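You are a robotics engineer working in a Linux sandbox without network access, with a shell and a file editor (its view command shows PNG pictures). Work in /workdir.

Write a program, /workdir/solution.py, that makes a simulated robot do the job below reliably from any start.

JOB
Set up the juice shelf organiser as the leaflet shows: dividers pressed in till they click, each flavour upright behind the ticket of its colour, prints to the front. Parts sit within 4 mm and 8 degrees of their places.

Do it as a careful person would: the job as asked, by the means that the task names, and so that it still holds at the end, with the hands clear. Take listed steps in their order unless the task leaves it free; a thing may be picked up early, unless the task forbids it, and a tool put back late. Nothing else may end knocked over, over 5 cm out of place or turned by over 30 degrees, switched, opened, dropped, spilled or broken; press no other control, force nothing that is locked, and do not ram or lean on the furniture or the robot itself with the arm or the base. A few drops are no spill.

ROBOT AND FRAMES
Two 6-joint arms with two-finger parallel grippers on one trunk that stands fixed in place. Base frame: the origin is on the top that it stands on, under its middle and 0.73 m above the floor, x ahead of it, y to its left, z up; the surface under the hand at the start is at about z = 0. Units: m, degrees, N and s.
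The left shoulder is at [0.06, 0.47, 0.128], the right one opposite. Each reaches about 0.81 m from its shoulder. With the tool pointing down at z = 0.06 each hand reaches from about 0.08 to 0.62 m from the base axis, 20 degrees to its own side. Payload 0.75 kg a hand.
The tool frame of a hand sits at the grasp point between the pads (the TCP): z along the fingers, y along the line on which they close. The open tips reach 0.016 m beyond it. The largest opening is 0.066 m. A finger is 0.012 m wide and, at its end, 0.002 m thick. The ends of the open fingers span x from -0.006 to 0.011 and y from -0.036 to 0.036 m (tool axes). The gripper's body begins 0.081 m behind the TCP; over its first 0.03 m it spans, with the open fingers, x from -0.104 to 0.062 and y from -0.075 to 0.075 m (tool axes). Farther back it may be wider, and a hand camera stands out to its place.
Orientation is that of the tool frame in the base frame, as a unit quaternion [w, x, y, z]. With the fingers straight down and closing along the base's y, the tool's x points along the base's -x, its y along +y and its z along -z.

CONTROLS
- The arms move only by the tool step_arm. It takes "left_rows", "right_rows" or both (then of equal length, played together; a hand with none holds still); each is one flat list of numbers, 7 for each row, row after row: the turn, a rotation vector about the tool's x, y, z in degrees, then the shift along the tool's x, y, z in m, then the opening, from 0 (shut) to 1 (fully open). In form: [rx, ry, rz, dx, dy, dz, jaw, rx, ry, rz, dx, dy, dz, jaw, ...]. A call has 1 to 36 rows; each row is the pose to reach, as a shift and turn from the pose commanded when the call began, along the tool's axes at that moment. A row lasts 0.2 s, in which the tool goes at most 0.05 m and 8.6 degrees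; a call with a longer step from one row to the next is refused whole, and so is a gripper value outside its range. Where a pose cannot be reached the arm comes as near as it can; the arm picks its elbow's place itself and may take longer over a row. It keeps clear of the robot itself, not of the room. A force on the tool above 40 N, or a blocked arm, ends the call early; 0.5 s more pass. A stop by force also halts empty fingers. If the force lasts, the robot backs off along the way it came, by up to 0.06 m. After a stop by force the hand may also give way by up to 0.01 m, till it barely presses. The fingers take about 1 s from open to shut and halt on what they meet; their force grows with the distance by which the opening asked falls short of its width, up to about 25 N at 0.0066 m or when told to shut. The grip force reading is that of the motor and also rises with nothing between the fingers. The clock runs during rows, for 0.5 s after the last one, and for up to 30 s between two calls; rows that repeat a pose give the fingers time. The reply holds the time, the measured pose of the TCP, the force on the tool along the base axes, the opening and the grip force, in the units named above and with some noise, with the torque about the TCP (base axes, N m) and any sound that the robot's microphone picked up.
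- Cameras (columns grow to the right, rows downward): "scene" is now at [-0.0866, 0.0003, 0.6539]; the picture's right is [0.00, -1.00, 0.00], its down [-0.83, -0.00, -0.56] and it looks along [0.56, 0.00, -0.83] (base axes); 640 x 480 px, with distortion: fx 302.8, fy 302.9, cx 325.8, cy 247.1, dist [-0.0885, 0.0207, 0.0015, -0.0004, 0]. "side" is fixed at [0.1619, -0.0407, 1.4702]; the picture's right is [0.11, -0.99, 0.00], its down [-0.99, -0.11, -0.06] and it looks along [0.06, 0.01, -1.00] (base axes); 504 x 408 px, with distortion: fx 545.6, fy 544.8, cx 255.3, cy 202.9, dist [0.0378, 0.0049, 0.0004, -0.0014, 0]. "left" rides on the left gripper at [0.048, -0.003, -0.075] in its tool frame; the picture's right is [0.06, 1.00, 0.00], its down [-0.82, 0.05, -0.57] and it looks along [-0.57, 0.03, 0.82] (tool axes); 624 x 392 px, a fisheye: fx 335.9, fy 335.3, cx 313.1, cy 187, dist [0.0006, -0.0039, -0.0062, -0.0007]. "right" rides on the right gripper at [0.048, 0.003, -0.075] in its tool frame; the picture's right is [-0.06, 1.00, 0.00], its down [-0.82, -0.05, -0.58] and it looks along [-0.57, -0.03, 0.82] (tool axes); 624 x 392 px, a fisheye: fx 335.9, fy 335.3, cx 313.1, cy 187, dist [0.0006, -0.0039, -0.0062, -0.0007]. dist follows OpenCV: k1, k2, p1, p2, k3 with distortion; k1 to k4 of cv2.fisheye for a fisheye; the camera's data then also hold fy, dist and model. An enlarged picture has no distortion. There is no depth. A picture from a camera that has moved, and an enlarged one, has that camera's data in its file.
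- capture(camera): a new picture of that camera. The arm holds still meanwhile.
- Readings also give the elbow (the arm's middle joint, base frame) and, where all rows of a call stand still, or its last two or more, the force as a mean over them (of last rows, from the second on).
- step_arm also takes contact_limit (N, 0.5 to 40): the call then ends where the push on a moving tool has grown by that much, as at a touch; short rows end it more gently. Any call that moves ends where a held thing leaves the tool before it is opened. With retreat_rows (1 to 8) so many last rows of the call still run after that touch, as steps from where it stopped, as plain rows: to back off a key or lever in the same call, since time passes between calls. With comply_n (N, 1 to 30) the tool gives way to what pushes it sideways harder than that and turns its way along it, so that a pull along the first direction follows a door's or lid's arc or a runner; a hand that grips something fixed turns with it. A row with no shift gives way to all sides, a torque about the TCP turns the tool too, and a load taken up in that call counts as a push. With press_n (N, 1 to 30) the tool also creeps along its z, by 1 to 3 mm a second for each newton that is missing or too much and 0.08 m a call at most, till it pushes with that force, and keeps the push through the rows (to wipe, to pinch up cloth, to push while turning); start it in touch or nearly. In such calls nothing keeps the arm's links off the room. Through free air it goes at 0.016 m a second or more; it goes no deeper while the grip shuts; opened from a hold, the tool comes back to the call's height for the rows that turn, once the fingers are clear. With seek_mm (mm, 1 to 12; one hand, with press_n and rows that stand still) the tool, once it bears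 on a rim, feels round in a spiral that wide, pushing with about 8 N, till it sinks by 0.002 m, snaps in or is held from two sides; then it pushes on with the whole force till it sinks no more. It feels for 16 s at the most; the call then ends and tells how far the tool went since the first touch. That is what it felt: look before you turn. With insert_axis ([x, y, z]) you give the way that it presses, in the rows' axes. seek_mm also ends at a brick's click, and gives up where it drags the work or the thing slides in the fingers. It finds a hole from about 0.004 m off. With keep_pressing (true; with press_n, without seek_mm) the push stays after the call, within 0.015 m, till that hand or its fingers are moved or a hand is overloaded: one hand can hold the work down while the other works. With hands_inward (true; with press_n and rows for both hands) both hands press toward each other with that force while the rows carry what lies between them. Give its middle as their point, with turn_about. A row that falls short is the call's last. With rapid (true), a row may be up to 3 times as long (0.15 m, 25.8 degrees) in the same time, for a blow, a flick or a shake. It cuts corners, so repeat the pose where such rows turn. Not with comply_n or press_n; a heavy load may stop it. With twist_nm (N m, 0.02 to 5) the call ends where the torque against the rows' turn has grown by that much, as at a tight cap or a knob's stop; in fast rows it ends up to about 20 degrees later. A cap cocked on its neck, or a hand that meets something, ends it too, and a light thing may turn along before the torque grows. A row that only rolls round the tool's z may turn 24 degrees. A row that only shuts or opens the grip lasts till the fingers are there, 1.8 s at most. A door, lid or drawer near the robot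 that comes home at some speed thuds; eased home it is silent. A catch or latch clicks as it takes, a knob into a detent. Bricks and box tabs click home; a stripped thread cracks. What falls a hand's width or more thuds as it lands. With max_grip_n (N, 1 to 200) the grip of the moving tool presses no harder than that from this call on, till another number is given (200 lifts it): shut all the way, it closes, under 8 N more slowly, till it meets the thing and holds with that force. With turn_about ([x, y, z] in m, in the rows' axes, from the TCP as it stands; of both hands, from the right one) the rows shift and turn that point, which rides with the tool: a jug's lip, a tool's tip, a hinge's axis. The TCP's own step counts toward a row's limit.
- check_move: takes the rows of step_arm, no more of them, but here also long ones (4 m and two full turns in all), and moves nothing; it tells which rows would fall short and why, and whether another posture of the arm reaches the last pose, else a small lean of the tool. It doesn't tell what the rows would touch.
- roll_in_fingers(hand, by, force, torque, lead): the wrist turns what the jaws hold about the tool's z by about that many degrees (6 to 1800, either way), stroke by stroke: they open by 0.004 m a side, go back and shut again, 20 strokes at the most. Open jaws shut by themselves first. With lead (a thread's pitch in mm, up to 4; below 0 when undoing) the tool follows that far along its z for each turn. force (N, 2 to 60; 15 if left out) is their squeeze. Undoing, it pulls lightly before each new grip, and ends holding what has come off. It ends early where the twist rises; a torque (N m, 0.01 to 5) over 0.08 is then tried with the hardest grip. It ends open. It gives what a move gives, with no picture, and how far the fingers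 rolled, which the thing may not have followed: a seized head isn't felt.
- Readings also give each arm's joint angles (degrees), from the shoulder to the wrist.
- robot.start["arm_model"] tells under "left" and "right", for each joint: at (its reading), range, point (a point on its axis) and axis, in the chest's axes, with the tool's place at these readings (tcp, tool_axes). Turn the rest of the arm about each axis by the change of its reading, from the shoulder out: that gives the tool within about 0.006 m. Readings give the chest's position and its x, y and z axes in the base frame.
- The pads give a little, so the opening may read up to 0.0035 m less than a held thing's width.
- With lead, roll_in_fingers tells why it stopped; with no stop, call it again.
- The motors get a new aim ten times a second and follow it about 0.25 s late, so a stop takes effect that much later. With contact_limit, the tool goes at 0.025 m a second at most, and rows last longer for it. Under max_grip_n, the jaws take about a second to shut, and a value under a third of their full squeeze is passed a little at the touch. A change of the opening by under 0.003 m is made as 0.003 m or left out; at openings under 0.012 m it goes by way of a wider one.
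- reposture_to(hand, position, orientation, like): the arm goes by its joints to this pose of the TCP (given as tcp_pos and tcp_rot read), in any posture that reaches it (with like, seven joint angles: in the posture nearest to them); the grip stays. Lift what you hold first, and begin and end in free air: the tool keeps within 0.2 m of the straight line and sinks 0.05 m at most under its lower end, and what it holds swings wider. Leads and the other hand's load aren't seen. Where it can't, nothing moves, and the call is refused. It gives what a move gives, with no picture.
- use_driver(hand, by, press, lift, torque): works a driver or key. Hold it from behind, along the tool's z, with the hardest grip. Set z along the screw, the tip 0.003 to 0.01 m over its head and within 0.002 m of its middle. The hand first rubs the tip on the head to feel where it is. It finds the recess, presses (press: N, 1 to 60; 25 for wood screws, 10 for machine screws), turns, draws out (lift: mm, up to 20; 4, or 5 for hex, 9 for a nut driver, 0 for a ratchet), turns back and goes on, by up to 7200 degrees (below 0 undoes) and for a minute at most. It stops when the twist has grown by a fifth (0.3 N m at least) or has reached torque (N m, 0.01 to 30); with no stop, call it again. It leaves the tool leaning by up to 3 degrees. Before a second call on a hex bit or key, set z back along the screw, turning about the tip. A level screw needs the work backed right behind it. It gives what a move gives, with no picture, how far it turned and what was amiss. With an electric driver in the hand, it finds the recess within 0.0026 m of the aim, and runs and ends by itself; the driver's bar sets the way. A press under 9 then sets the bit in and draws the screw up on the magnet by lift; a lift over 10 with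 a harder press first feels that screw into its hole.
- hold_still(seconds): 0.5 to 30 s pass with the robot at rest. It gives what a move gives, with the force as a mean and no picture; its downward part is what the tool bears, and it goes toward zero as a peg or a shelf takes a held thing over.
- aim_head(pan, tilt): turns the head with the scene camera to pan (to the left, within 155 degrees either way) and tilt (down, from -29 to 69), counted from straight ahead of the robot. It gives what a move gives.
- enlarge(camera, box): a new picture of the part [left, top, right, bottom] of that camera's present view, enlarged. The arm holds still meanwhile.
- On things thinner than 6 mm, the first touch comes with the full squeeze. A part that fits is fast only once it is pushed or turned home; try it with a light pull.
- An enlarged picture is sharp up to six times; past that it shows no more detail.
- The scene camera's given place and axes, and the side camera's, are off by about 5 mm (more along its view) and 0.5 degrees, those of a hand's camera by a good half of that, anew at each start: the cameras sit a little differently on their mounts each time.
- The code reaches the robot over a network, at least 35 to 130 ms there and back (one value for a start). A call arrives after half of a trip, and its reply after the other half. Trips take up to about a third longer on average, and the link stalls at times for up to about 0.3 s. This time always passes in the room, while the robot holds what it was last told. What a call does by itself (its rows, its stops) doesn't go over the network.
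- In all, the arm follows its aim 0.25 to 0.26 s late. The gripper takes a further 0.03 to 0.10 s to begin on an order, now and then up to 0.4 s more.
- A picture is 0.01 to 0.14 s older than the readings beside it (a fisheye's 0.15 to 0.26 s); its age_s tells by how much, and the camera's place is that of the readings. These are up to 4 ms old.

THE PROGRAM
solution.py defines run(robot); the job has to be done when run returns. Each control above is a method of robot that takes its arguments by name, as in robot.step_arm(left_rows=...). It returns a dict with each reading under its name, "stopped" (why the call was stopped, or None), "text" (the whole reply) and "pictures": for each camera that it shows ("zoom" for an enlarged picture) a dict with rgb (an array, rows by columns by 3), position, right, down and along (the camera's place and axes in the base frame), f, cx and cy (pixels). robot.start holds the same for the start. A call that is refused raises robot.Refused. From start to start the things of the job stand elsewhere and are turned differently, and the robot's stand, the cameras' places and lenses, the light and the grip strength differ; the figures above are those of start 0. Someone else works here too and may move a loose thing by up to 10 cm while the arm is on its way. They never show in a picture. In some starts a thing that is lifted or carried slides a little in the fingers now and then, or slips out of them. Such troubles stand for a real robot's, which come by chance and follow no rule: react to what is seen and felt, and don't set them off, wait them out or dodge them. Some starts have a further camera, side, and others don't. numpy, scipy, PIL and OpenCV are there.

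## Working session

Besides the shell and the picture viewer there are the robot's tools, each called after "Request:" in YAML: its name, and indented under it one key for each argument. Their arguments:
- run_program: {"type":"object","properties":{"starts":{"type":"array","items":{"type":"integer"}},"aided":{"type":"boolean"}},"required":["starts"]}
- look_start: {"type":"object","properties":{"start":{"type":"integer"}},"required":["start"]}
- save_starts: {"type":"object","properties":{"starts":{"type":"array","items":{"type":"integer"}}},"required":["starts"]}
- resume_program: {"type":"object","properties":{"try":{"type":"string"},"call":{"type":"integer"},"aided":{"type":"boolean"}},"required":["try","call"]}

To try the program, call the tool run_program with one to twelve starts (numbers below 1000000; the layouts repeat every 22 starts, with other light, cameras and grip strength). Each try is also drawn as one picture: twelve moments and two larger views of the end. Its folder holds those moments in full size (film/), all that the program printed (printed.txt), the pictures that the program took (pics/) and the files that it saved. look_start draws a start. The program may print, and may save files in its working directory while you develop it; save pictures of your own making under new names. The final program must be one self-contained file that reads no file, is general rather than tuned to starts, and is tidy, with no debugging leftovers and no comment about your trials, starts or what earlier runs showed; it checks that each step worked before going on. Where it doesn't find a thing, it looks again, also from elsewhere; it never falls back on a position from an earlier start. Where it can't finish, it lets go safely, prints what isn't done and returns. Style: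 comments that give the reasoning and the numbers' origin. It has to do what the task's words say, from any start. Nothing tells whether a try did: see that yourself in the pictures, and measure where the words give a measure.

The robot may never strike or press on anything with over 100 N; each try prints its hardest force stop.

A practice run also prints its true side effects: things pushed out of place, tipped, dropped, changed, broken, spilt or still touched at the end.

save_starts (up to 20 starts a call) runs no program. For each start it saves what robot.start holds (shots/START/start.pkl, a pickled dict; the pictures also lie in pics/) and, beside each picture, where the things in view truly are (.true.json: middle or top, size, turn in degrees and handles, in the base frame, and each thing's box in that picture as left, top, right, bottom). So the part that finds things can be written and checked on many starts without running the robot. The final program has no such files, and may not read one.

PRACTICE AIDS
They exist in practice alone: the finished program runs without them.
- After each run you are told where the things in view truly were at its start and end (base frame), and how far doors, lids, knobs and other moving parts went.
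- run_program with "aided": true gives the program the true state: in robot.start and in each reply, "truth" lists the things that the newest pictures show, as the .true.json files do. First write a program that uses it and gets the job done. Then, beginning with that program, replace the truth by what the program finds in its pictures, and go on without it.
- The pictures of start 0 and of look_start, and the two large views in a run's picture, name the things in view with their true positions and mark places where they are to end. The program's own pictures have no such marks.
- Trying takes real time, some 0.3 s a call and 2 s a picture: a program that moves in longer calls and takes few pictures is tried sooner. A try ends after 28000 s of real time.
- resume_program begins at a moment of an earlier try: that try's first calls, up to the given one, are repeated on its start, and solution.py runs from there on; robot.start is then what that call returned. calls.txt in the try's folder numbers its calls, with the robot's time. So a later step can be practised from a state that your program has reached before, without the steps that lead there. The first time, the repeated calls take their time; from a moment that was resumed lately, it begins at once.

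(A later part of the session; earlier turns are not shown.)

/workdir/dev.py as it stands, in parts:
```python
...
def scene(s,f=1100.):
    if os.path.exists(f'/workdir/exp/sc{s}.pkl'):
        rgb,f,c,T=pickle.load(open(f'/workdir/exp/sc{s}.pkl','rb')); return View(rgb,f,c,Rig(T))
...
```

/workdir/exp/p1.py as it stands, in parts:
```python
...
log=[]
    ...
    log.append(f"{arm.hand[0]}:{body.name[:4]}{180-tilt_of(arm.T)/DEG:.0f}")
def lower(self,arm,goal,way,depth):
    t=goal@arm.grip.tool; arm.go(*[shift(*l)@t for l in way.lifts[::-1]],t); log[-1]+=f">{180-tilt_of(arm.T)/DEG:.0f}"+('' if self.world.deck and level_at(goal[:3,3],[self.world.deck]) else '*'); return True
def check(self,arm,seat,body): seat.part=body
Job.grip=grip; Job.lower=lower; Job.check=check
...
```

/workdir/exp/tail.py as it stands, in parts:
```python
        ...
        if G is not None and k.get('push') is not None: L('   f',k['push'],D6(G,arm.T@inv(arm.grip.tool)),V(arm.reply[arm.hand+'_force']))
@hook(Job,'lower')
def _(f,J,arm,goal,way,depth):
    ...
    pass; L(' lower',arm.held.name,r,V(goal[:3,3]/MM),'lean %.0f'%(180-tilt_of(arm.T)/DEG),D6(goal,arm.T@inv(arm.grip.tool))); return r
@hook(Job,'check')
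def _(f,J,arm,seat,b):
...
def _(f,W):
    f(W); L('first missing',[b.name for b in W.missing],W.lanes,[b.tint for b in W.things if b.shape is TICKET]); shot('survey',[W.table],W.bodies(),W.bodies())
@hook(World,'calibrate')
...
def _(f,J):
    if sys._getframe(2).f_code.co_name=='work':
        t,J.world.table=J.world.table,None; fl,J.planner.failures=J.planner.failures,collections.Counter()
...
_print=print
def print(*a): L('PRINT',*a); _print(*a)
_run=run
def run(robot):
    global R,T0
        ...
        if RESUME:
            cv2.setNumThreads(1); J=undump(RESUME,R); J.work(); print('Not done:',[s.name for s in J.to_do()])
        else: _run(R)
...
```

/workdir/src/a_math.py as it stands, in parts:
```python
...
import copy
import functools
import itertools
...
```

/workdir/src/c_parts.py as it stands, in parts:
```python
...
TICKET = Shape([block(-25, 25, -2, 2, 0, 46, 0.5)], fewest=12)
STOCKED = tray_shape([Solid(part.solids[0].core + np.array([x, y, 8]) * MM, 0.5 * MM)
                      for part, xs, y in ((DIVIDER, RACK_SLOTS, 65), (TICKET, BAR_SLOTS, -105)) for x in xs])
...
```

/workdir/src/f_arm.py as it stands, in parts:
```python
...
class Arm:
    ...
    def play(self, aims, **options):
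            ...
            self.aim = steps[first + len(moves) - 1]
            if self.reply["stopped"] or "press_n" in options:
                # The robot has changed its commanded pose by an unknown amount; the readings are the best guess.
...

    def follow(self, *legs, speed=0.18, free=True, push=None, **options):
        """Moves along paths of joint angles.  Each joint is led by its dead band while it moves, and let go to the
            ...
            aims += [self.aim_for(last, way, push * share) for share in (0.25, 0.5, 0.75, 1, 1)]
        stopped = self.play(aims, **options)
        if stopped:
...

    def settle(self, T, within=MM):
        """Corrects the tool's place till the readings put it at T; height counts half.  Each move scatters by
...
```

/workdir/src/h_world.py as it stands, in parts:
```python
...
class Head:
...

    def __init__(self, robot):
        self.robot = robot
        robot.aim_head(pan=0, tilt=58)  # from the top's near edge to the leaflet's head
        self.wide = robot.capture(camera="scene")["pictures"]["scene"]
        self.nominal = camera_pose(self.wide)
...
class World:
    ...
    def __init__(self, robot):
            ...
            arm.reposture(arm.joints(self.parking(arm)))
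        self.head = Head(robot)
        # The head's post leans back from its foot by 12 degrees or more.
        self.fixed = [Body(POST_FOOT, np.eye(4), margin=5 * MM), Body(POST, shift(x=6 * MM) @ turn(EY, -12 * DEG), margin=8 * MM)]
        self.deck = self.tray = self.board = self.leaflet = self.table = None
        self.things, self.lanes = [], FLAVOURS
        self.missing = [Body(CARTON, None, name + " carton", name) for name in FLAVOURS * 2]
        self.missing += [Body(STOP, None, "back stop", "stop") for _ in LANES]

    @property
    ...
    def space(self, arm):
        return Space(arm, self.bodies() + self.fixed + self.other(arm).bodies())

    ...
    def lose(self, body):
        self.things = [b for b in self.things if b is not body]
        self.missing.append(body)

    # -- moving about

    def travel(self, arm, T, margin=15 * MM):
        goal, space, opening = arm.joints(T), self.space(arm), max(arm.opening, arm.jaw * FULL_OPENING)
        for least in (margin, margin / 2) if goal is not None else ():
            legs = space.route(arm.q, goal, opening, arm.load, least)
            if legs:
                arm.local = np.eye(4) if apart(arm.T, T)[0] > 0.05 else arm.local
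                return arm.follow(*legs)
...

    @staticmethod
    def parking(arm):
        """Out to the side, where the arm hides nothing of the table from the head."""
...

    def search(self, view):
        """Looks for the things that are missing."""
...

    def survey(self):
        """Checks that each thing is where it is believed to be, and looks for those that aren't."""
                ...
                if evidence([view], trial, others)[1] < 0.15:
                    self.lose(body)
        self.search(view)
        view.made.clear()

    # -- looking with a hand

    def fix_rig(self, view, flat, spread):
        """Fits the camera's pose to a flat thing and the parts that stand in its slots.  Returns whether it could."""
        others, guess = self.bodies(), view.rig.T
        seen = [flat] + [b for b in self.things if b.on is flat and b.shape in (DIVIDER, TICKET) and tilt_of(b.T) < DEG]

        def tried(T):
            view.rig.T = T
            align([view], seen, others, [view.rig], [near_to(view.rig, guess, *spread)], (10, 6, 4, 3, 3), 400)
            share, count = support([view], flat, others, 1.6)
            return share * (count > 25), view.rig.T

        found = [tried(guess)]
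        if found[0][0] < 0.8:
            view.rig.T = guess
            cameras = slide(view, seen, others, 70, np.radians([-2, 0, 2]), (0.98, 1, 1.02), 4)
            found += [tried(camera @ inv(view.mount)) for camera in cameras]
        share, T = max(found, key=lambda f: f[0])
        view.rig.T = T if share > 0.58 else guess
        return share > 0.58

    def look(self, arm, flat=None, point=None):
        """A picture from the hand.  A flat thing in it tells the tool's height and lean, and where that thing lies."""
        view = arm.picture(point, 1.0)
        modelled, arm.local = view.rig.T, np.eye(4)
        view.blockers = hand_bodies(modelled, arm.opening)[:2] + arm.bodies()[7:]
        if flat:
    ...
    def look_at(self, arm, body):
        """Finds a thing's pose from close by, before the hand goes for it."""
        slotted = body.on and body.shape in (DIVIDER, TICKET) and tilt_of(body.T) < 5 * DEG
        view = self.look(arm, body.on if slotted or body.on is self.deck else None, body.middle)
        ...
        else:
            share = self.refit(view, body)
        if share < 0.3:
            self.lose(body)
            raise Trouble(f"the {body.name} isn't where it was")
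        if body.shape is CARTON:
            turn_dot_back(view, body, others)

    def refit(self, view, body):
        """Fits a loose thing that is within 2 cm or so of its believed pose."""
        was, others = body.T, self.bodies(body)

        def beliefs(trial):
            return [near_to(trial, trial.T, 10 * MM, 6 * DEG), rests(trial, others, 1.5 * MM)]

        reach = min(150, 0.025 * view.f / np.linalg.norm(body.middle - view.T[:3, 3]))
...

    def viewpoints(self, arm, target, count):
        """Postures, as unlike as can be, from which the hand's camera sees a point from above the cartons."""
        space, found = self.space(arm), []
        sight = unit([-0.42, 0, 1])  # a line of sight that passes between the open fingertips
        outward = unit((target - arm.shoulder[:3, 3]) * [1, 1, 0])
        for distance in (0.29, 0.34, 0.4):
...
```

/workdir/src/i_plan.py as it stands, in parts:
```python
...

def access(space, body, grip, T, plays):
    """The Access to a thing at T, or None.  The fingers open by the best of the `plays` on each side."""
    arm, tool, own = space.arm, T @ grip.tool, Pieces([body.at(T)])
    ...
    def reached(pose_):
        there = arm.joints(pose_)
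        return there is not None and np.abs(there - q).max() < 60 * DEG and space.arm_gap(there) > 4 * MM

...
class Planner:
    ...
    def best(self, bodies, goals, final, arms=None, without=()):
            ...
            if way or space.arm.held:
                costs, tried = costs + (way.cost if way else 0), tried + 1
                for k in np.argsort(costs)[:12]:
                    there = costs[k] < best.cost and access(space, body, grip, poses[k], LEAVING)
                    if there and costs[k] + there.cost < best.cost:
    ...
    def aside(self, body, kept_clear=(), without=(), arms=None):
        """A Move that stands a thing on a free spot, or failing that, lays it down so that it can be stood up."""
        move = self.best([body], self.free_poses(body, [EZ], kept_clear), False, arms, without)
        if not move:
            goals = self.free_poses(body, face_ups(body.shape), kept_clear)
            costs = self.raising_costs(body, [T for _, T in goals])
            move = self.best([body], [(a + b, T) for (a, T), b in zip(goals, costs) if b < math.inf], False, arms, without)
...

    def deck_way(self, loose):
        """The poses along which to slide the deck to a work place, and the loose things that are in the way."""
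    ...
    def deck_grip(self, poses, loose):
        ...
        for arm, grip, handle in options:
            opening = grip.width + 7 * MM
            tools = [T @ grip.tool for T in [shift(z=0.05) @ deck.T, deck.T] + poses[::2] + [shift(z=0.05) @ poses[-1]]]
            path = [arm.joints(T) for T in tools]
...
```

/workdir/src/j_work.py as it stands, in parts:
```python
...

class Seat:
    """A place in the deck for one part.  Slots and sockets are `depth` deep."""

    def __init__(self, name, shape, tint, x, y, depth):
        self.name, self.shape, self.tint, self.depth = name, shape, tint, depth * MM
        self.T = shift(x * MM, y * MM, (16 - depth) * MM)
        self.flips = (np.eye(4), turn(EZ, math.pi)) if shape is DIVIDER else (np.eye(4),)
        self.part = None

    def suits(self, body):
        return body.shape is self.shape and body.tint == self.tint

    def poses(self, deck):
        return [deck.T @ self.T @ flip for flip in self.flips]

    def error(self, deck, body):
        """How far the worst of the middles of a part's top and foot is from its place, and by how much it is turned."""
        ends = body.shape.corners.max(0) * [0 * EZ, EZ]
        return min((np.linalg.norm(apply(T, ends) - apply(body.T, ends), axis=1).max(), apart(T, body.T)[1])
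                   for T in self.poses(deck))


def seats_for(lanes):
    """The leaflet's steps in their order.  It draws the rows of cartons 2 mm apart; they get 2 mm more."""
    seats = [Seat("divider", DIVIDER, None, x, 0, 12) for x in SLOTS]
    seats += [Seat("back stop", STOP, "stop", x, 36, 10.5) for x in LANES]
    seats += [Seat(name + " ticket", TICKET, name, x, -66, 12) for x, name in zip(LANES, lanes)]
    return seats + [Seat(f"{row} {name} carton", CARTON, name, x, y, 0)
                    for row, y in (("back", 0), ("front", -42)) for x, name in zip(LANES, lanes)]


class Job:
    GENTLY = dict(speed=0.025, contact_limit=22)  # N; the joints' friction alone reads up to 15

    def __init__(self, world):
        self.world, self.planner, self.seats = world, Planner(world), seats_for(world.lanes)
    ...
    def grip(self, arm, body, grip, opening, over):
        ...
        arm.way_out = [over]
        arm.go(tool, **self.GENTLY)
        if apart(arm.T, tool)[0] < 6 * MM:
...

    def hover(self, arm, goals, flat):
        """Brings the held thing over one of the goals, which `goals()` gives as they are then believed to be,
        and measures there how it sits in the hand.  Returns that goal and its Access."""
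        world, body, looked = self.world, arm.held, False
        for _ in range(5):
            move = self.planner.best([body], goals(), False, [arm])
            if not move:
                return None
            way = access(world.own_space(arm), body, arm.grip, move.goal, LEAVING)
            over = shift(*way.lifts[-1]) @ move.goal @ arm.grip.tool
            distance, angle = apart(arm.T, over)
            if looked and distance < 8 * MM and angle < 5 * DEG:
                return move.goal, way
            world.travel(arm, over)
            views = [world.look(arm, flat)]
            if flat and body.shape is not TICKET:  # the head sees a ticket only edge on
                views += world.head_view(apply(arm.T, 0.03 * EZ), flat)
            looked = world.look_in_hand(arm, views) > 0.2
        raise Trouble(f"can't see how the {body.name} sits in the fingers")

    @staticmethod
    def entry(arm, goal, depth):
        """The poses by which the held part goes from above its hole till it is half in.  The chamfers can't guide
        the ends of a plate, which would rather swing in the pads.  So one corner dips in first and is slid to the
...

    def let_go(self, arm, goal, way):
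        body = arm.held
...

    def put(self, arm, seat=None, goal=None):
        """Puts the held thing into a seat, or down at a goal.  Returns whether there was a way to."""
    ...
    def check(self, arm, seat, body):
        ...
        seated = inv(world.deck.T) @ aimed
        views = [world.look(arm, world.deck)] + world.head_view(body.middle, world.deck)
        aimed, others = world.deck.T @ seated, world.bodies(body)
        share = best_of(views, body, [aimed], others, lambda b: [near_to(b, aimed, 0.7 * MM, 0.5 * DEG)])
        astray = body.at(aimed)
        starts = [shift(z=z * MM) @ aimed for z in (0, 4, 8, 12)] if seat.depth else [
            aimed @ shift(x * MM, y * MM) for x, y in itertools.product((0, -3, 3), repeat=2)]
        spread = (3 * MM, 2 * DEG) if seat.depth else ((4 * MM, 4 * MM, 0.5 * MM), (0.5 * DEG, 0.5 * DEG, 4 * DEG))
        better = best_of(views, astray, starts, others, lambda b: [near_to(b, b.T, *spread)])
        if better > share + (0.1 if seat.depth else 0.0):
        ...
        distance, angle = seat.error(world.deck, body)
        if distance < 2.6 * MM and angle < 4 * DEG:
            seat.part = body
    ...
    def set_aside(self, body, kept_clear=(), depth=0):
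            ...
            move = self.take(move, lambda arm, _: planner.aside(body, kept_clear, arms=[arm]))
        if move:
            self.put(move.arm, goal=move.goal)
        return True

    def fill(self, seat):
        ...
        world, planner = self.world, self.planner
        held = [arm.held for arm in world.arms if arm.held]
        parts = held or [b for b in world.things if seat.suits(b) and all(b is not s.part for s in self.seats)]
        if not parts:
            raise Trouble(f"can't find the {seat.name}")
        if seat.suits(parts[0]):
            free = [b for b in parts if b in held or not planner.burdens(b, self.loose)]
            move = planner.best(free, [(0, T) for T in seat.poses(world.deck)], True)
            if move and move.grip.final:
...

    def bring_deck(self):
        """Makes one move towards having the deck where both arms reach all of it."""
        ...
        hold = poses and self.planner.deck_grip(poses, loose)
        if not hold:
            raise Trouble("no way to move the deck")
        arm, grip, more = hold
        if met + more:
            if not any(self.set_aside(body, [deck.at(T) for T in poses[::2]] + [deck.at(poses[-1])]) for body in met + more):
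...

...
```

```bash
cd /workdir; python3 - <<'E'
import re
def sub(f,a,b,n=1):
    s=open(f).read(); assert s.count(a)>=1,(f,a[:60]); open(f,'w').write(s.replace(a,b) if n==0 else s.replace(a,b,n))
def between_(f,a,b,new):
    s=open(f).read(); i=s.index(a); j=s.index(b,i) if b else len(s); open(f,'w').write(s[:i]+new+s[j:])
open('exp/ed.py','w').write('''
def sub(f,a,b,n=1):
    f='/workdir/src/'+f+'.py' if '/' not in f else f
    s=open(f).read(); assert s.count(a)>=1,(f,a[:60]); open(f,'w').write(s.replace(a,b) if n==0 else s.replace(a,b,n))
def cut(f,a,b,new):
    f='/workdir/src/'+f+'.py' if '/' not in f else f
    s=open(f).read(); i=s.index(a); j=s.index(b,i) if b else len(s); open(f,'w').write(s[:i]+new+s[j:])
''')
E
cat > /tmp/e1.py <<'E'
import sys; sys.path.insert(0,'/workdir/exp')
from ed import *
# ---- arm
sub('f_arm','''    def settle(self, T, within=MM):''','''    def edge_to(self, T):
        """A straight move in among things.  Friction hides a touch from the force reading, so it goes by stages and
        ends if the tool falls behind.  The arm gives 1 mm to 1.4 N, so one stage can build up 20 N at most."""
        start, d = self.T, between(self.T, T)
        count = 1 + int(np.linalg.norm(d[:3]) / 0.014)
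        for k in range(count):
            stage = nudge(start, d * (k + 1) / count)
            self.go(stage, speed=0.04)
            if between(self.T, stage)[:3] @ unit(d[:3]) > 6 * MM:
                raise Trouble(f"the {self.hand} hand has met something")

    def settle(self, T, within=MM):''')
sub('f_arm','if self.reply["stopped"] or "press_n" in options:','if self.reply["stopped"]:')
sub('f_arm','speed=0.18, free=True, push=None, **options):','speed=0.18, free=True, push=None):')
sub('f_arm','stopped = self.play(aims, **options)','stopped = self.play(aims)')
# ---- planner
sub('i_plan','''def access(space, body, grip, T, plays):
    """The Access to a thing at T, or None.  The fingers open by the best of the `plays` on each side."""''','''def access(space, body, grip, T, plays, reserve=0.0):
    """The Access to a thing at T, or None.  The fingers open by the best of the `plays` on each side.
    The arm has to have `reserve` metres of its reach left."""''')
sub('i_plan','there = arm.joints(pose_)\n','there = arm.joints(shift(*reserve * unit((pose_ - arm.shoulder)[:3, 3])) @ pose_)\n')
sub('i_plan','''                costs, tried = costs + (way.cost if way else 0), tried + 1
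''','''                # The thing may turn out to sit otherwise in the fingers, for which some reach is kept in hand.
                costs, tried, reserve = costs + (way.cost if way else 0), tried + 1, 7 * MM if way else 0
''')
sub('i_plan','access(space, body, grip, poses[k], LEAVING)','access(space, body, grip, poses[k], LEAVING, reserve)')
sub('i_plan','''        """A Move that stands a thing on a free spot, or failing that, lays it down so that it can be stood up."""
''','''        """A Move that stands a thing on a free spot, or failing that, lays it down so that it can be stood up.
        A plate can stand only in a slot."""
        if body.shape in PLATES:
            return self.best([body], [(0, T) for T in self.world.vacant_slots(body.shape)], True, arms, without)
''')
cut('i_plan','    @staticmethod\n    def work_places','    def deck_way','''    def ticket_reach(self, T):
        """How far the arm by the tray has to reach to the tickets' slots in a deck at T, while any are on the tray.
        Leaning the hand doesn't help there, since it can lean only in the ticket's plane."""
        world = self.world
        if all(body.on is world.deck for body in world.things if body.shape is TICKET):
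            return 0.0
        shoulder = min((arm.parts()[0][:2, 3] for arm in world.arms), key=lambda p: math.dist(p, world.tray.middle[:2]))
        return max(math.dist(shoulder, apply(T, (x * MM, -66 * MM, 0))[:2]) for x in LANES)

    def is_handy(self, T):
        return (0.19 < T[0, 3] < 0.255 and abs(T[1, 3]) < 0.055 and abs(math.sin(yaw_of(T))) < math.sin(17 * DEG) and
                self.ticket_reach(T) < 0.568)

    def work_places(self):
        """Poses of the deck, with costs, in which both arms reach all of it with the tool nearly upright: its long
        side points away from the robot, midway between the shoulders and as near as the head's post allows."""
        places = [(4 * abs(x - 0.22) + 8 * abs(y) + abs(yaw) / 40, flat_pose(x, y, 0, yaw * DEG + flip))
                  for x in (0.205, 0.22, 0.24) for y in (-0.04, -0.025, -0.012, 0, 0.012, 0.025, 0.04)
                  for yaw in (-12, 0, 12) for flip in (0, math.pi)]
        return [(cost + 8 * max(0, self.ticket_reach(T) - 0.52), T) for cost, T in places if self.ticket_reach(T) < 0.555]

''')
sub('i_plan','''            opening = grip.width + 7 * MM
            tools =''','''            if arm.held:
                continue
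            opening = grip.width + 7 * MM
            tools =''')
sub('c_parts','STOCKED = tray_shape','PLATES = (DIVIDER, TICKET)\nSTOCKED = tray_shape')
# ---- world
sub('h_world','''    def __init__(self, robot):
        self.robot = robot
        robot.aim_head(pan=0, tilt=58)  # from the top's near edge to the leaflet's head
''','''    def __init__(self, robot, pan, tilt):
        self.robot = robot
        robot.aim_head(pan=pan, tilt=tilt)
''')
sub('h_world','''    def __init__(self, robot):
        self.arms =''','''    def __init__(self, robot, pan, tilt):
        self.arms =''')
sub('h_world','Head(robot)','Head(robot, pan, tilt)')
sub('h_world','''        self.things, self.lanes = [], FLAVOURS
''','''        self.things, self.lanes = [], FLAVOURS
        self.ghosts = []  # where lost things were; the arms keep clear of that till the head has looked
        self.mirages = []  # shadows and dark corners that the head has taken for back stops
''')
sub('h_world','self.bodies() + self.fixed + self.other(arm).bodies())','self.bodies() + self.ghosts + self.fixed + self.other(arm).bodies())')
sub('h_world','''        self.missing.append(body)

''','''        self.missing.append(body)
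        self.ghosts.append(body.at(body.T))

    def vacant_slots(self, shape):
        """The poses in which a plate can be put back on the tray."""
        slots = [b for b in stock_on(self.tray.T) if b.shape is shape]
        return [b.T @ turn(EZ, a) for b in slots for a in (0, math.pi)
                if all(np.linalg.norm(b.middle - other.middle) > 0.015 for other in self.things)]

''')
sub('h_world','''        self.table = None
        self.table = self.head''','''        self.table, self.ghosts = None, []
        self.table = self.head''')
cut('h_world','    def search(self, view):','    def survey','''    def search(self, view, mirages=()):
        """Looks for the things that are missing."""
        for shape in (CARTON, STOP):
            wanted = [body.tint for body in self.missing if body.shape is shape]
            for found in find_loose(view, wanted, self.bodies() + list(mirages), self.bodies() if shape is STOP else self.flats):
                body = next(b for b in self.missing if b.shape is shape and b.tint == found.tint)
                self.missing.remove(body)
                body.T = found.T
                self.add(body)
                if shape is CARTON:
                    turn_dot_back(view, body, self.bodies())

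''')
sub('h_world','''                    self.lose(body)
        self.search(view)
        view.made.clear()
''','''                    self.lose(body)
        self.ghosts = []
        self.search(view, self.mirages)
        view.made.clear()
        self.hunt()

    def hunt(self):
        """Looks with the hands' cameras for what the head hasn't found, first where things hide the top from it."""
        spots = np.array([(x, y, 0.02) for x in np.arange(0.05, 0.66, 0.02) for y in np.arange(-0.6, 0.61, 0.02)])
        worth = 0.1 + hidden(spots, self.head.rig.T[:3, 3], self.bodies())
        worth *= ~hidden(spots, 5 * EZ, [b for b in self.bodies() + self.robot_bodies() if b.shape is not TRAY])
        worth *= apply(inv(self.leaflet.T), spots)[:, 1] < 0
        near = np.linalg.norm(spots[:, None] - spots, axis=2) < 0.09
        for _ in range(14):
            if not self.missing:
                return
            k = (near @ worth).argmax()
            worth[near[k]] *= 0.3
            for arm in sorted(self.arms, key=lambda arm: math.dist(arm.shoulder[:3, 3], spots[k])):
                for q in [] if arm.held else self.viewpoints(arm, spots[k], 1, -0.2):
                    self.park(self.other(arm))
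                    self.travel(arm, arm.tool_at(q), 0.025)
                    view = self.look(arm)
                    self.search(view)
                    worth[view.shows(view.project(spots), 30) & ~hidden(spots, view.T[:3, 3], self.bodies() + view.blockers)] *= 0.1
                    break
                else:
                    continue
                break
        self.mirages = []
''')
sub('h_world','''    def viewpoints(self, arm, target, count):
        """Postures, as unlike as can be, from which the hand's camera sees a point from above the cartons."""
        space, found = self.space(arm), []
        sight = unit([-0.42, 0, 1])  # a line of sight that passes between the open fingertips
''','''    def viewpoints(self, arm, target, count, slope=-0.42):
        """Postures, as unlike as can be, from which the hand's camera sees a point from above the cartons.
        A line of sight with a slope of -0.42 to the tool's axis passes between the open fingertips."""
        space, found, sight = self.own_space(arm), [], unit([slope, 0, 1])
''')
sub('h_world','''            share = self.refit(view, body)
        if share < 0.3:
            self.lose(body)
''','''            share = self.refit(view, body)
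        if body.shape is STOP and (share < 0.55 or tilt_of(body.T) > 5 * DEG):
            # From the head, a black thing's attitudes are easily taken for each other.
            unseen = np.zeros(view.rgb.shape[:2], np.float32)
            for blocker in view.blockers + [b for b in others if b.tint]:
                silhouette(view, blocker, unseen)
            fits = fit_near(view, "stop", view.project(apply(was, STOP.middle)), others, others, unseen)
            total, better, trial = max(fits + [(*settle_fit([view], body, others, others, (3,)), body)], key=lambda f: f[0])
            share, body.T = better, trial.T
        if share < 0.3:
            body.T = was
            self.mirages += [body.at(was)] if body.shape is STOP else []
            self.lose(body)
''')
sub('h_world','b.shape in (DIVIDER, TICKET)','b.shape in PLATES')
sub('h_world','body.shape in (DIVIDER, TICKET)','body.shape in PLATES')
s=open('/workdir/src/h_world.py').read()+'''
    def get_ready(self):
        self.first_survey()
        for arm in self.arms:
            self.calibrate(arm)
            self.park(arm)
        # The arms were measured against the deck, so it must not have been moved meanwhile.
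        if not any(apart(view.rig.T, self.head.rig.T)[0] < 5 * MM for view in self.head_view(self.deck.middle, self.deck)):
            raise Trouble("the deck isn't where it was")
        self.hunt()
'''
open('/workdir/src/h_world.py','w').write(s)
# ---- job
cut('j_work','class Seat:','class Job:','''class Seat:
    """A place in the deck for one part.  Slots and sockets are `depth` deep.  The part is aimed `back` mm behind it."""

    def __init__(self, name, shape, tint, x, y, depth, back=0):
        self.name, self.shape, self.tint, self.depth, self.back = name, shape, tint, depth * MM, back * MM
        self.T = shift(x * MM, y * MM, (16 - depth) * MM)
        self.flips = (np.eye(4), turn(EZ, math.pi)) if shape is DIVIDER else (np.eye(4),)
        self.part = None

    def suits(self, body):
        return body.shape is self.shape and body.tint == self.tint

    def aims(self, deck):
        return [deck.T @ self.T @ shift(y=self.back) @ flip for flip in self.flips]

    def error(self, deck, body):
        """How far the worst of the middles of a part's top and foot is from its place, and by how much it is turned."""
        ends = body.shape.corners.max(0) * [0 * EZ, EZ]
        return min((np.linalg.norm(apply(T, ends) - apply(body.T, ends), axis=1).max(), apart(T, body.T)[1])
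                   for T in (deck.T @ self.T @ flip for flip in self.flips))


def seats_for(lanes):
    """The leaflet's steps in their order.  Its rows of cartons are only 3 mm apart, so each is aimed a little away."""
    seats = [Seat("divider", DIVIDER, None, x, 0, 12) for x in SLOTS]
    seats += [Seat("back stop", STOP, "stop", x, 36, 10.5) for x in LANES]
    seats += [Seat(name + " ticket", TICKET, name, x, -66, 12) for x, name in zip(LANES, lanes)]
    return seats + [Seat(f"{row} {name} carton", CARTON, name, x, y, 0, back)
                    for row, y, back in (("back", -1, 0.7), ("front", -41, -0.7)) for x, name in zip(LANES, lanes)]


''')
sub('j_work','''    GENTLY = dict(speed=0.025, contact_limit=22)  # N; the joints' friction alone reads up to 15

''','')
sub('j_work','arm.go(tool, **self.GENTLY)','arm.edge_to(tool)')
cut('j_work','    def hover(self','    @staticmethod\n    def entry','''    def hover(self, arm, goals, flat):
        """Brings the held thing over one of the goals, which `goals()` gives as they are then believed to be,
        and measures there how it sits in the hand.  Returns that goal and its Access."""
        world, body, looked = self.world, arm.held, False
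        for _ in range(5):
            move = self.planner.best([body], [(0, T) for T in goals()], False, [arm])
            if not move:
                return None
            way = access(world.own_space(arm), body, arm.grip, move.goal, LEAVING)
            over = shift(*way.lifts[-1]) @ move.goal @ arm.grip.tool
            distance, angle = apart(arm.T, over)
            if distance > 8 * MM or angle > 4 * DEG or not looked:
                world.park(world.other(arm))
                world.travel(arm, over)
            if looked and distance < 0.035 and angle < 8 * DEG:
                return move.goal, way
            views = [world.look(arm, flat)]
            if flat and body.shape is not TICKET:  # the head sees a ticket only edge on
                views += world.head_view(apply(arm.T, 0.03 * EZ), flat)
            looked = world.look_in_hand(arm, views) > 0.2
        raise Trouble(f"can't see how the {body.name} sits in the fingers")

''')
cut('j_work','    def lower(self','    def let_go','''    def insert(self, arm, goal, depth, clicks, offset):
        """Pushes the held part into a hole.  Returns whether it got to the bottom, or clicked if it has to.
        An arm that meets a rim is shoved outward, so it aims `offset` towards its shoulder, at the rim that guides."""
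        inward = offset * unit((arm.shoulder - goal)[:3, 3] * [1, 1, 0])
        if arm.held.shape in PLATES:
            across = goal[:3, arm.held.shape.corners.max(0).argmin()]
            inward = across * (across @ inward)
        mouth, *steps = [shift(*inward) @ T @ arm.grip.tool for T in self.entry(arm, goal, depth)]
        arm.edge_to(mouth)
        arm.settle(mouth)
        arm.clicked = False
        arm.go(*steps, speed=0.02, free=False, push=0)
        for newtons in (8, 15, None):  # the chamfer has to overcome the friction of the joints, or of the deck
            lag = arm.T[2, 3] - steps[-1][2, 3]
            if lag < 3 * MM:
                break
            if not newtons:
                return False
            arm.go(shift(z=lag - MM) @ steps[-1], speed=0.02, free=False, push=newtons)
        tool = goal @ arm.grip.tool
        for newtons in (8, 16, 24, 32) if clicks else (5, 12):
            arm.go(tool, speed=0.02, free=False, push=newtons)
            low = arm.T[2, 3] < tool[2, 3] + 2 * MM
            if arm.clicked if clicks else low:
                break
        arm.follow([arm.q], free=False)
        return low or clicks and arm.clicked

    @staticmethod
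    def set_down(arm, goal):
        """Stands the held thing down, anew if the readings put it off its place.  Returns whether it got down."""
        tool, lead = goal @ arm.grip.tool, np.eye(4)
        arm.edge_to(shift(z=5 * MM) @ tool)
        for _ in range(4):
            arm.settle(shift(z=5 * MM) @ lead @ tool)
            for newtons in (2, 5):
                arm.go(lead @ tool, speed=0.02, free=False, push=newtons)
                if arm.T[2, 3] < tool[2, 3] + 2 * MM:
                    break
            else:
                return False
            arm.follow([arm.q], free=False)
            off = (arm.T @ inv(arm.grip.tool) - goal)[:2, 3]
            if np.linalg.norm(off) < 1.5 * MM:
                break
            lead = shift(*-0.5 * off) @ lead
        return True

''')
cut('j_work','    def put(self','    def check(self','''    def put(self, arm, goals, flat=None, depth=0.0):
        """Puts the held thing down, or into a hole of a flat thing.  Returns it, or None if there is no way to."""
        for offset in (0.7, 1.5, -0.5, 2.3):
            found = self.hover(arm, goals, flat)
            if not found:
                return None
            goal, way = found
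            poses = [shift(*lift) @ goal @ arm.grip.tool for lift in way.lifts]
            arm.go(*poses[::-1], speed=0.05)
            arm.way_out = poses
            arm.settle(poses[0], 1.2 * MM)
            clicks = arm.held.shape is DIVIDER and flat is self.world.deck
            if self.insert(arm, goal, depth, clicks, offset * MM) if depth else self.set_down(arm, goal):
                self.planner.failures.clear()
                return self.let_go(arm, goal, way)
            self.come_out(arm)
        raise Trouble(f"the {arm.held.name} doesn't go in")

''')
sub('j_work','''        views = [world.look(arm, world.deck)] + world.head_view(body.middle, world.deck)
''','''        try:
            views = [world.look(arm, world.deck)]
        except Trouble:  # the cartons may hide the deck from the hand
            views = []
        views += world.head_view(body.middle, world.deck)
        if not views:
            raise Trouble("the deck isn't where it was")
''')
sub('j_work','distance < 2.6 * MM and angle < 4 * DEG','distance < 2.9 * MM and angle < 4.5 * DEG')
sub('j_work','''        if move:
            self.put(move.arm, goal=move.goal)
        return True
''','''        if move and body.shape in PLATES:
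            self.put(move.arm, lambda: self.world.vacant_slots(body.shape), self.world.tray, 14 * MM)
        elif move:
            self.put(move.arm, lambda: [move.goal])
        return True
''')
cut('j_work','        if seat.suits(parts[0]):','    def bring_deck','''
        def plan(bodies, **options):
            return planner.best(bodies, [(0, T) for T in seat.aims(world.deck)], True, **options)

        if seat.suits(parts[0]):
            move = plan([b for b in parts if b in held or not planner.burdens(b, self.loose)])
            if move and move.grip.final:
                if held or self.take(move, lambda arm, body: plan([body], arms=[arm])):
                    if self.put(move.arm, lambda: seat.aims(world.deck), world.deck, seat.depth):
                        self.check(move.arm, seat, move.body)
                    else:
                        self.set_aside(move.body)
                return
            move = plan(parts, without=self.loose)
            if move and not held:
                others = [b for b in self.loose if b is not move.body]
                if any(self.set_aside(b) for b in planner.burdens(move.body, others) + planner.in_the_way(move, others)):
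                    return
        for body in sorted(parts, key=lambda b: tilt_of(b.T) < 10 * DEG):
            if self.set_aside(body):
                return
        for body in [] if held else parts:  # perhaps it isn't as it looked
            world.mirages.append(body.at(body.T))
            world.lose(body)
        raise Trouble(f"no way to take the {seat.name}")

''')
sub('j_work','''        if not hold:
            raise Trouble("no way to move the deck")
        arm, grip, more = hold
''','''        held = [arm.held for arm in world.arms if arm.held]
        if held and (not hold or met or hold[2]) and self.set_aside(held[0]):
            return
        if not hold:
            raise Trouble("no way to move the deck")
        arm, grip, more = hold
''')
sub('j_work','''        for body in [] if held else parts:  # perhaps it isn't as it looked
            world.mirages.append(body.at(body.T))
            world.lose(body)
''','''        for body in parts if seat.shape is STOP and not held else ():  # it may be no back stop at all
            world.mirages.append(body.at(body.T))
            world.lose(body)
''')
cut('j_work','    def work(self):',None,'''    def work(self, mishaps):
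        """Goes on till all is seen to be in place, or till 25 moves in a row, or 8 mishaps, have brought no progress."""
        fewest, troubled = math.inf, False
        while True:
            if len(self.to_do()) < fewest:
                fewest, moves, troubles = len(self.to_do()), 0, 0
            if moves > 25 or troubles > 8:
                return
            moves += 1
            try:
                if troubled:
                    self.recover()
                troubled, seats = False, self.to_do()
                if not seats:
                    self.world.survey()
                    if not self.to_do():
                        return
                elif self.planner.is_handy(self.world.deck.T):
                    self.fill(seats[0])
                else:
                    self.bring_deck()
            except mishaps as mishap:
                print(f"Looking again: {mishap}")
                troubled, troubles = True, troubles + 1

    def leave(self, mishaps):
        """Puts down what is still held, and takes the hands away."""
        for arm in self.world.arms:
            with contextlib.suppress(*mishaps):
                if arm.way_out:
                    self.come_out(arm)
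                if arm.held:
                    self.set_aside(arm.held)
            with contextlib.suppress(*mishaps):
                self.world.park(arm)


def run(robot):
    cv2.setNumThreads(1)
    mishaps = (Trouble, robot.Refused, ValueError)  # a fit to a picture that shows nothing of use ends in a ValueError
    # Tilted by 58 degrees, the head sees from the top's near edge to the leaflet's head.
    for pan, tilt in ((0, 58), (5, 56), (-5, 60), (0, 54)):
        try:
            world = World(robot, pan, tilt)
            world.get_ready()
            break
        except mishaps as mishap:
            print(f"Looking again: {mishap}")
    else:
        print("Not done: the whole job, since its parts couldn't be made out.")
        return
    job = Job(world)
    job.work(mishaps)
    job.leave(mishaps)
    left = [seat.name for seat in job.to_do()]
    print("Not done: " + ", ".join(left) if left else "The organiser is set up.")
''')
sub('a_math','import functools','import contextlib\nimport functools')
# ---- dev tail
t='/workdir/exp/tail.py'
cut(t,"@hook(Job,'lower')","@hook(Job,'check')",'''def _low(f,J,arm,goal,*a):
    GOAL[0]=goal
    try: r=f(J,arm,goal,*a) if a else f(arm,goal)
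    finally: GOAL[0]=None
    L(' lower',arm.held.name,r,V(goal[:3,3]/MM),'lean %.0f'%(180-tilt_of(arm.T)/DEG),D6(goal,arm.T@inv(arm.grip.tool))); return r
hook(Job,'insert')(_low); hook(Job,'set_down')(_low)
@hook(World,'search')
def _(f,W,view,*a):
    m=list(W.missing); f(W,view,*a)
    if m and view is not W.table: shot('hunt',[view],W.things,W.bodies()); dump((view,W.bodies(),m),f'dbg/{R.n:04d}_hunt.pkl')
    if m and W.deck.on is None and len(m)<9: L(' search',[(b.name,V(b.middle/MM),'%.0f'%(tilt_of(b.T)/DEG),'%.2f'%evidence([view],b,W.bodies())[1]) for b in m if b not in W.missing],len(W.missing))
''')
sub(t,"if sys._getframe(2).f_code.co_name=='work':","if sys._getframe(2).f_code.co_name=='work' and R.n!=getattr(R,'last',-1):\n        R.last=R.n")
sub(t,"J.work(); print","J.work((Trouble,R.Refused,ValueError)); print")
sub(t,"def print(*a): L('PRINT',*a); _print(*a)","def print(*a):\n    L('PRINT',*a); _print(*a); e=sys.exc_info()[1]\n    if isinstance(e,ValueError): L(traceback.format_exc()[-700:])")
sub(t,"L('first missing',","L('first deck',V(W.deck.T[:2,3]/MM),'%.0f tray'%(yaw_of(W.deck.T)/DEG),V(W.tray.T[:2,3]/MM),'missing',")
E
python3 /tmp/e1.py && ./mk && cat exp/p1.py; sed -n '/^class Body/,/^def hidden/p' src/b_vision.py; sed -n '/^def hidden/,/^def camera_pose/p' src/b_vision.py; grep -n -A4 'def project' src/b_vision.py
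```

```text
# offline: kinematic dry run of the whole job
from dev import *
F=pickle.load(open('exp/flat.pkl','rb')); LO=pickle.load(open('exp/loose.pkl','rb'))
def build(s):
    W=World.__new__(World); W.arms=parked()
    W.fixed=[Body(POST_FOOT,np.eye(4),margin=5*MM),Body(POST, shift(x=6 * MM) @ turn(EY, -12 * DEG), margin=8 * MM)]
    W.deck,W.tray,W.board,W.leaflet=(Body(sh,T,n) for sh,T,n in zip((DECK,TRAY,BOARD,LEAFLET),F[s][1:],('deck','tray','board','leaflet')))
    W.leaflet.margin=3*MM; W.fixed.append(Body(WALL,level_part(W.leaflet.T),margin=.01)); W.things=[]; W.missing=[]; W.lanes=FLAVOURS
    for b in stock_on(W.tray.T): W.add(b)
    for b,n in zip(W.things[4:],('guava','orange','litchi')): b.tint=n; b.name=n+' ticket'
    for t,T in LO[s]: W.add(Body(STOP if t=='stop' else CARTON,T if T[0,3]<.66 and (s,t,T[0,3]>.53)!=(12,'stop',True) else flat_pose(.15,.2,0,0),t,t))
    return W
log=[]
import builtins
def print(*a,**k):
    if a and str(a[0]).startswith('Looking'): log.append('<'+a[0][15:]+'>')
    else: builtins.print(*a,**k)
import dev; dev.print=print
def follow(self,*legs,**k): self.q=legs[-1][-1]
def fingers(self,o,n=0): self.jaw=o/FULL_OPENING; self.opening=o
Arm.follow=follow; Arm.fingers=fingers; Arm.reposture=lambda s,q:None
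World.look=lambda *a,**k:None; World.look_at=lambda *a:None; World.head_view=lambda *a:[]; World.look_in_hand=lambda *a:1.0; World.survey=lambda s:[s.park(a) for a in s.arms]
def grip(self,arm,body,g,opening,over):
    arm.go(over,body.T@g.tool); arm.opening=g.width; arm.jaw=0; arm.held,arm.grip=body,g
    log.append(f"{arm.hand[0]}:{body.name[:4]}{180-tilt_of(arm.T)/DEG:.0f}")
def lower(self,arm,goal,way,depth):
    t=goal@arm.grip.tool; arm.go(*[shift(*l)@t for l in way.lifts[::-1]],t); log[-1]+=f">{180-tilt_of(arm.T)/DEG:.0f}"+('' if self.world.deck and level_at(goal[:3,3],[self.world.deck]) else '*'); return True
def check(self,arm,seat,body): seat.part=body
Job.grip=grip; Job.lower=lower; Job.check=check
_sa=Job.set_aside
def set_aside(self,body,kept_clear=(),depth=0):
    log.append(f"[{sys._getframe(2 if sys._getframe(1).f_code.co_name=='<genexpr>' else 1).f_code.co_name[:4]}{sys._getframe(1).f_lineno} {body.name[:4]} {body.middle[0]:.2f},{body.middle[1]:.2f}]")
    if len(log)>42 or time.time()-t0>100: raise StopIteration
    return _sa(self,body,kept_clear,depth)
Job.set_aside=set_aside
for s in map(int,sys.argv[1:]):
    log.clear(); t0=time.time(); W=build(s); J=Job(W)
    try: J.work()
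    except (StopIteration,RuntimeError): pass
    print(s,'left',len(J.to_do()),'%.0fs'%(time.time()-t0),'deck %.0f'%(yaw_of(W.deck.T)/DEG),' '.join(l for l in log if not(l.endswith('>0') and l[-4].isalpha())),flush=True)
class Body:
    """A shape at a pose.  Moves keep `margin` further from it.  It rides `on` a flat thing, or on none."""

    def __init__(self, shape, T, name="", tint=None, margin=0.0, on=None):
        self.shape, self.T, self.name, self.tint, self.margin, self.on = shape, T, name, tint, margin, on

    def at(self, T):
        return Body(self.shape, T, self.name, self.tint, self.margin)

    @property
    def middle(self):
        return apply(self.T, self.shape.middle)

    @property
    def corners(self):
        return apply(self.T, self.shape.corners)


def hidden(points, eye, bodies, owner=None, pieces=None):
def hidden(points, eye, bodies, owner=None, pieces=None):
    """Which points lie behind a body, seen from the eye.  A point's own convex piece doesn't count;
    lines are drawn on the first piece."""
    out = np.zeros(len(points), bool)
    rays = unit(points - eye)
    for body in bodies:
        to = body.middle - eye
        near = np.flatnonzero(~out & (to @ to - np.maximum(rays @ to, 0) ** 2 < body.shape.size ** 2))
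        if not len(near):
            continue
        back = inv(body.T)
        p, e = apply(back, points[near]), apply(back, eye)
        for k, solid in enumerate(body.shape.solids):
            # Pieces are shrunk a little, so that an edge lying on one isn't hidden by it.
            at_p = solid.planes[:, :3] @ p.T + solid.planes[:, 3:] + 0.35 * MM
            rate = (solid.planes[:, :3] @ e + solid.planes[:, 3] + 0.35 * MM)[:, None] - at_p
            t = -at_p / np.where(np.abs(rate) < 1e-12, 1e-12, rate)
            enter = np.where(rate < -1e-12, t, 0).max(0).clip(0)
            hit = enter < np.where(rate >= -1e-12, t, 1).min(0).clip(None, 1)
            if body is owner:
                hit &= np.maximum(pieces[near], 0) != k
            out[near[hit]] = True
    return out


# ------------------------------------------------------------------ pictures


def camera_pose(picture):
174:    def project(self, points):
175-        c = apply(inv(self.T), points)
176-        return c[..., :2] / np.maximum(c[..., 2:], 1e-3) * self.f + self.centre
177-
178-    def rays(self, uv):
```

```bash
cd /workdir; python3 - <<'E'
import sys; sys.path.insert(0,'/workdir/exp')
from ed import *
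p='/workdir/exp/p1.py'
sub(p,"W.things=[];","W.things=[]; W.ghosts=[]; W.mirages=[];")
cut(p,"def lower(","def check(",'''def lower(self,arm,goal,*a):
    arm.go(goal@arm.grip.tool); log[-1]+=f">{180-tilt_of(arm.T)/DEG:.0f}"+('' if self.world.deck and level_at(goal[:3,3],[self.world.deck]) else '*'); return True
''')
sub(p,"Job.lower=lower;","Job.insert=Job.set_down=lower;")
sub(p,"J.work()","J.work((Trouble,))")
sub(p,"'deck %.0f'%(yaw_of(W.deck.T)/DEG)","'deck %.0f y %.0f tray %.2f'%(yaw_of(W.deck.T)/DEG,W.deck.T[1,3]/MM,W.tray.T[1,3])")
sub(p,"if not(l.endswith('>0') and l[-4].isalpha())","if not(l[0] in 'lr' and l[-1]!='*' and 'deck' not in l and max(map(int,__import__('re').findall(r'\\d+',l)))<25)")
E
(./py exp/p1.py $(seq 0 10) > /tmp/a.txt 2>&1 &) ; timeout 550 ./py exp/p1.py $(seq 11 21) > /tmp/b.txt 2>&1; sleep 15; cat /tmp/a.txt /tmp/b.txt | cut -c1-330
```

```text
0 left 0 7s deck 180 y -0 tray 0.35 r:deck0 [fill289 stop 0.44,0.16] l:stop20>70*
1 left 0 9s deck -180 y 40 tray 0.35 l:deck0 [fill289 stop 0.47,0.16] l:stop20>70* [fill289 guav 0.14,-0.10] r:guav28>60* [fill289 oran 0.14,-0.34] r:oran30>60*
2 left 0 7s deck 0 y 40 tray 0.36 l:deck0
3 left 0 14s deck 180 y -0 tray 0.25 r:deck0 [fill289 stop 0.54,0.27] l:stop11>54* r:stop26>20 [fill289 oran 0.32,-0.41] r:oran48>40*
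4 left 0 12s deck 180 y 0 tray 0.30 l:deck0 r:stop40>50 [fill289 litc 0.09,-0.27] r:litc49>40* [fill289 oran 0.46,-0.12] r:oran1>0* [fill289 oran 0.41,-0.12] l:oran40>50*
5 left 0 9s deck 180 y -0 tray 0.27 r:deck0 [fill289 guav 0.40,-0.40] r:guav30>60* [fill289 litc 0.41,-0.55] r:litc43>50*
6 left 0 12s deck 0 y 40 tray 0.39 l:deck0 l:stop51>40 [fill289 guav 0.46,-0.06] r:guav10>10* [fill289 guav 0.44,-0.22] r:guav40>50* [fill289 litc 0.37,-0.49] r:litc46>40*
7 left 0 12s deck 180 y -0 tray 0.35 [brin308 litc 0.39,-0.07] l:litc39>50* r:deck0 [fill289 stop 0.46,0.55] l:stop30>60* [fill289 guav 0.54,-0.49] r:guav30>60*
8 left 0 10s deck -180 y 0 tray 0.35 l:deck0 [fill286 stop 0.47,0.31] l:stop10>20* [fill289 guav 0.15,-0.25] r:guav30>60* [fill289 oran 0.13,-0.33] r:oran29>60*
9 left 0 19s deck 0 y 40 tray 0.30 [brin308 stop 0.30,0.14] l:stop35>50* l:deck0 [fill289 stop 0.25,0.29] l:stop20>20* [fill289 stop 0.39,0.11] r:stop40>50* [fill289 guav 0.54,-0.27] r:guav30>30* [fill289 guav 0.38,-0.34] r:guav50>40*
10 left 0 20s deck -180 y 0 tray 0.28 [brin308 oran 0.27,-0.16] r:oran49>40* [brin308 stop 0.39,0.08] r:stop43>70* l:deck0 [fill289 guav 0.59,-0.35] r:guav10>10* [fill289 guav 0.43,-0.35] r:guav50>40* [fill289 litc 0.50,-0.14] r:litc19>70*
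11 left 0 18s deck 180 y 0 tray 0.30 l:deck0 [fill289 stop 0.50,0.20] l:stop10>34* l:stop26>20 [fill289 guav 0.29,-0.56] r:guav45>40* <no clear way for the right hand>>10
12 left 0 8s deck 180 y 0 tray 0.37 l:deck0 [fill289 guav 0.31,-0.44] r:guav49>40*
13 left 0 7s deck 0 y 40 tray 0.38 l:deck0
14 left 0 12s deck 180 y -0 tray 0.27 r:deck0 [fill286 stop 0.34,0.23] l:stop21>50* [fill286 stop 0.45,0.23] l:stop32>30* [fill289 guav 0.47,-0.51] r:guav31>60* [fill289 litc 0.20,-0.59] r:litc49>40*
15 left 0 11s deck 0 y 40 tray 0.35 [brin308 guav 0.24,-0.07] l:guav29>50* l:deck0 [fill286 stop 0.43,0.31] l:stop23>40*
16 left 0 11s deck 180 y -0 tray 0.38 r:deck0 [fill289 guav 0.54,-0.50] <no clear way for the right hand> [fill289 guav 0.54,-0.50] r:guav50>40* [fill289 oran 0.14,-0.34] r:oran49>40*
17 left 0 8s deck -180 y 0 tray 0.36 l:deck0 [fill289 litc 0.13,-0.15] r:litc49>40*
18 left 0 16s deck 0 y 40 tray 0.32 [brin308 oran 0.39,-0.07] l:oran50>40* l:deck0 [fill286 stop 0.40,0.29] l:stop6>20* l:stop41>50 [fill289 guav 0.16,-0.19] r:guav10>10* [fill289 guav 0.14,-0.15] l:guav40>50*
19 left 0 9s deck 180 y -0 tray 0.36 r:deck0 [fill289 stop 0.47,0.19] l:stop31>60* [fill289 litc 0.28,-0.49] r:litc49>40*
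20 left 0 7s deck 180 y 0 tray 0.31 l:deck0 r:stop40>50
21 left 0 14s deck -180 y 0 tray 0.38 l:deck0 [fill289 stop 0.55,0.34] <no clear way for the left hand> [fill289 stop 0.55,0.34] l:stop31>60* [fill289 guav 0.43,-0.48] r:guav48>40* [fill289 litc 0.52,-0.06] r:litc21>20* [fill289 litc 0.43,-0.23] r:litc50>40*
```

```bash
cd /workdir; ./mk 7000
```

```text
(no output)
```

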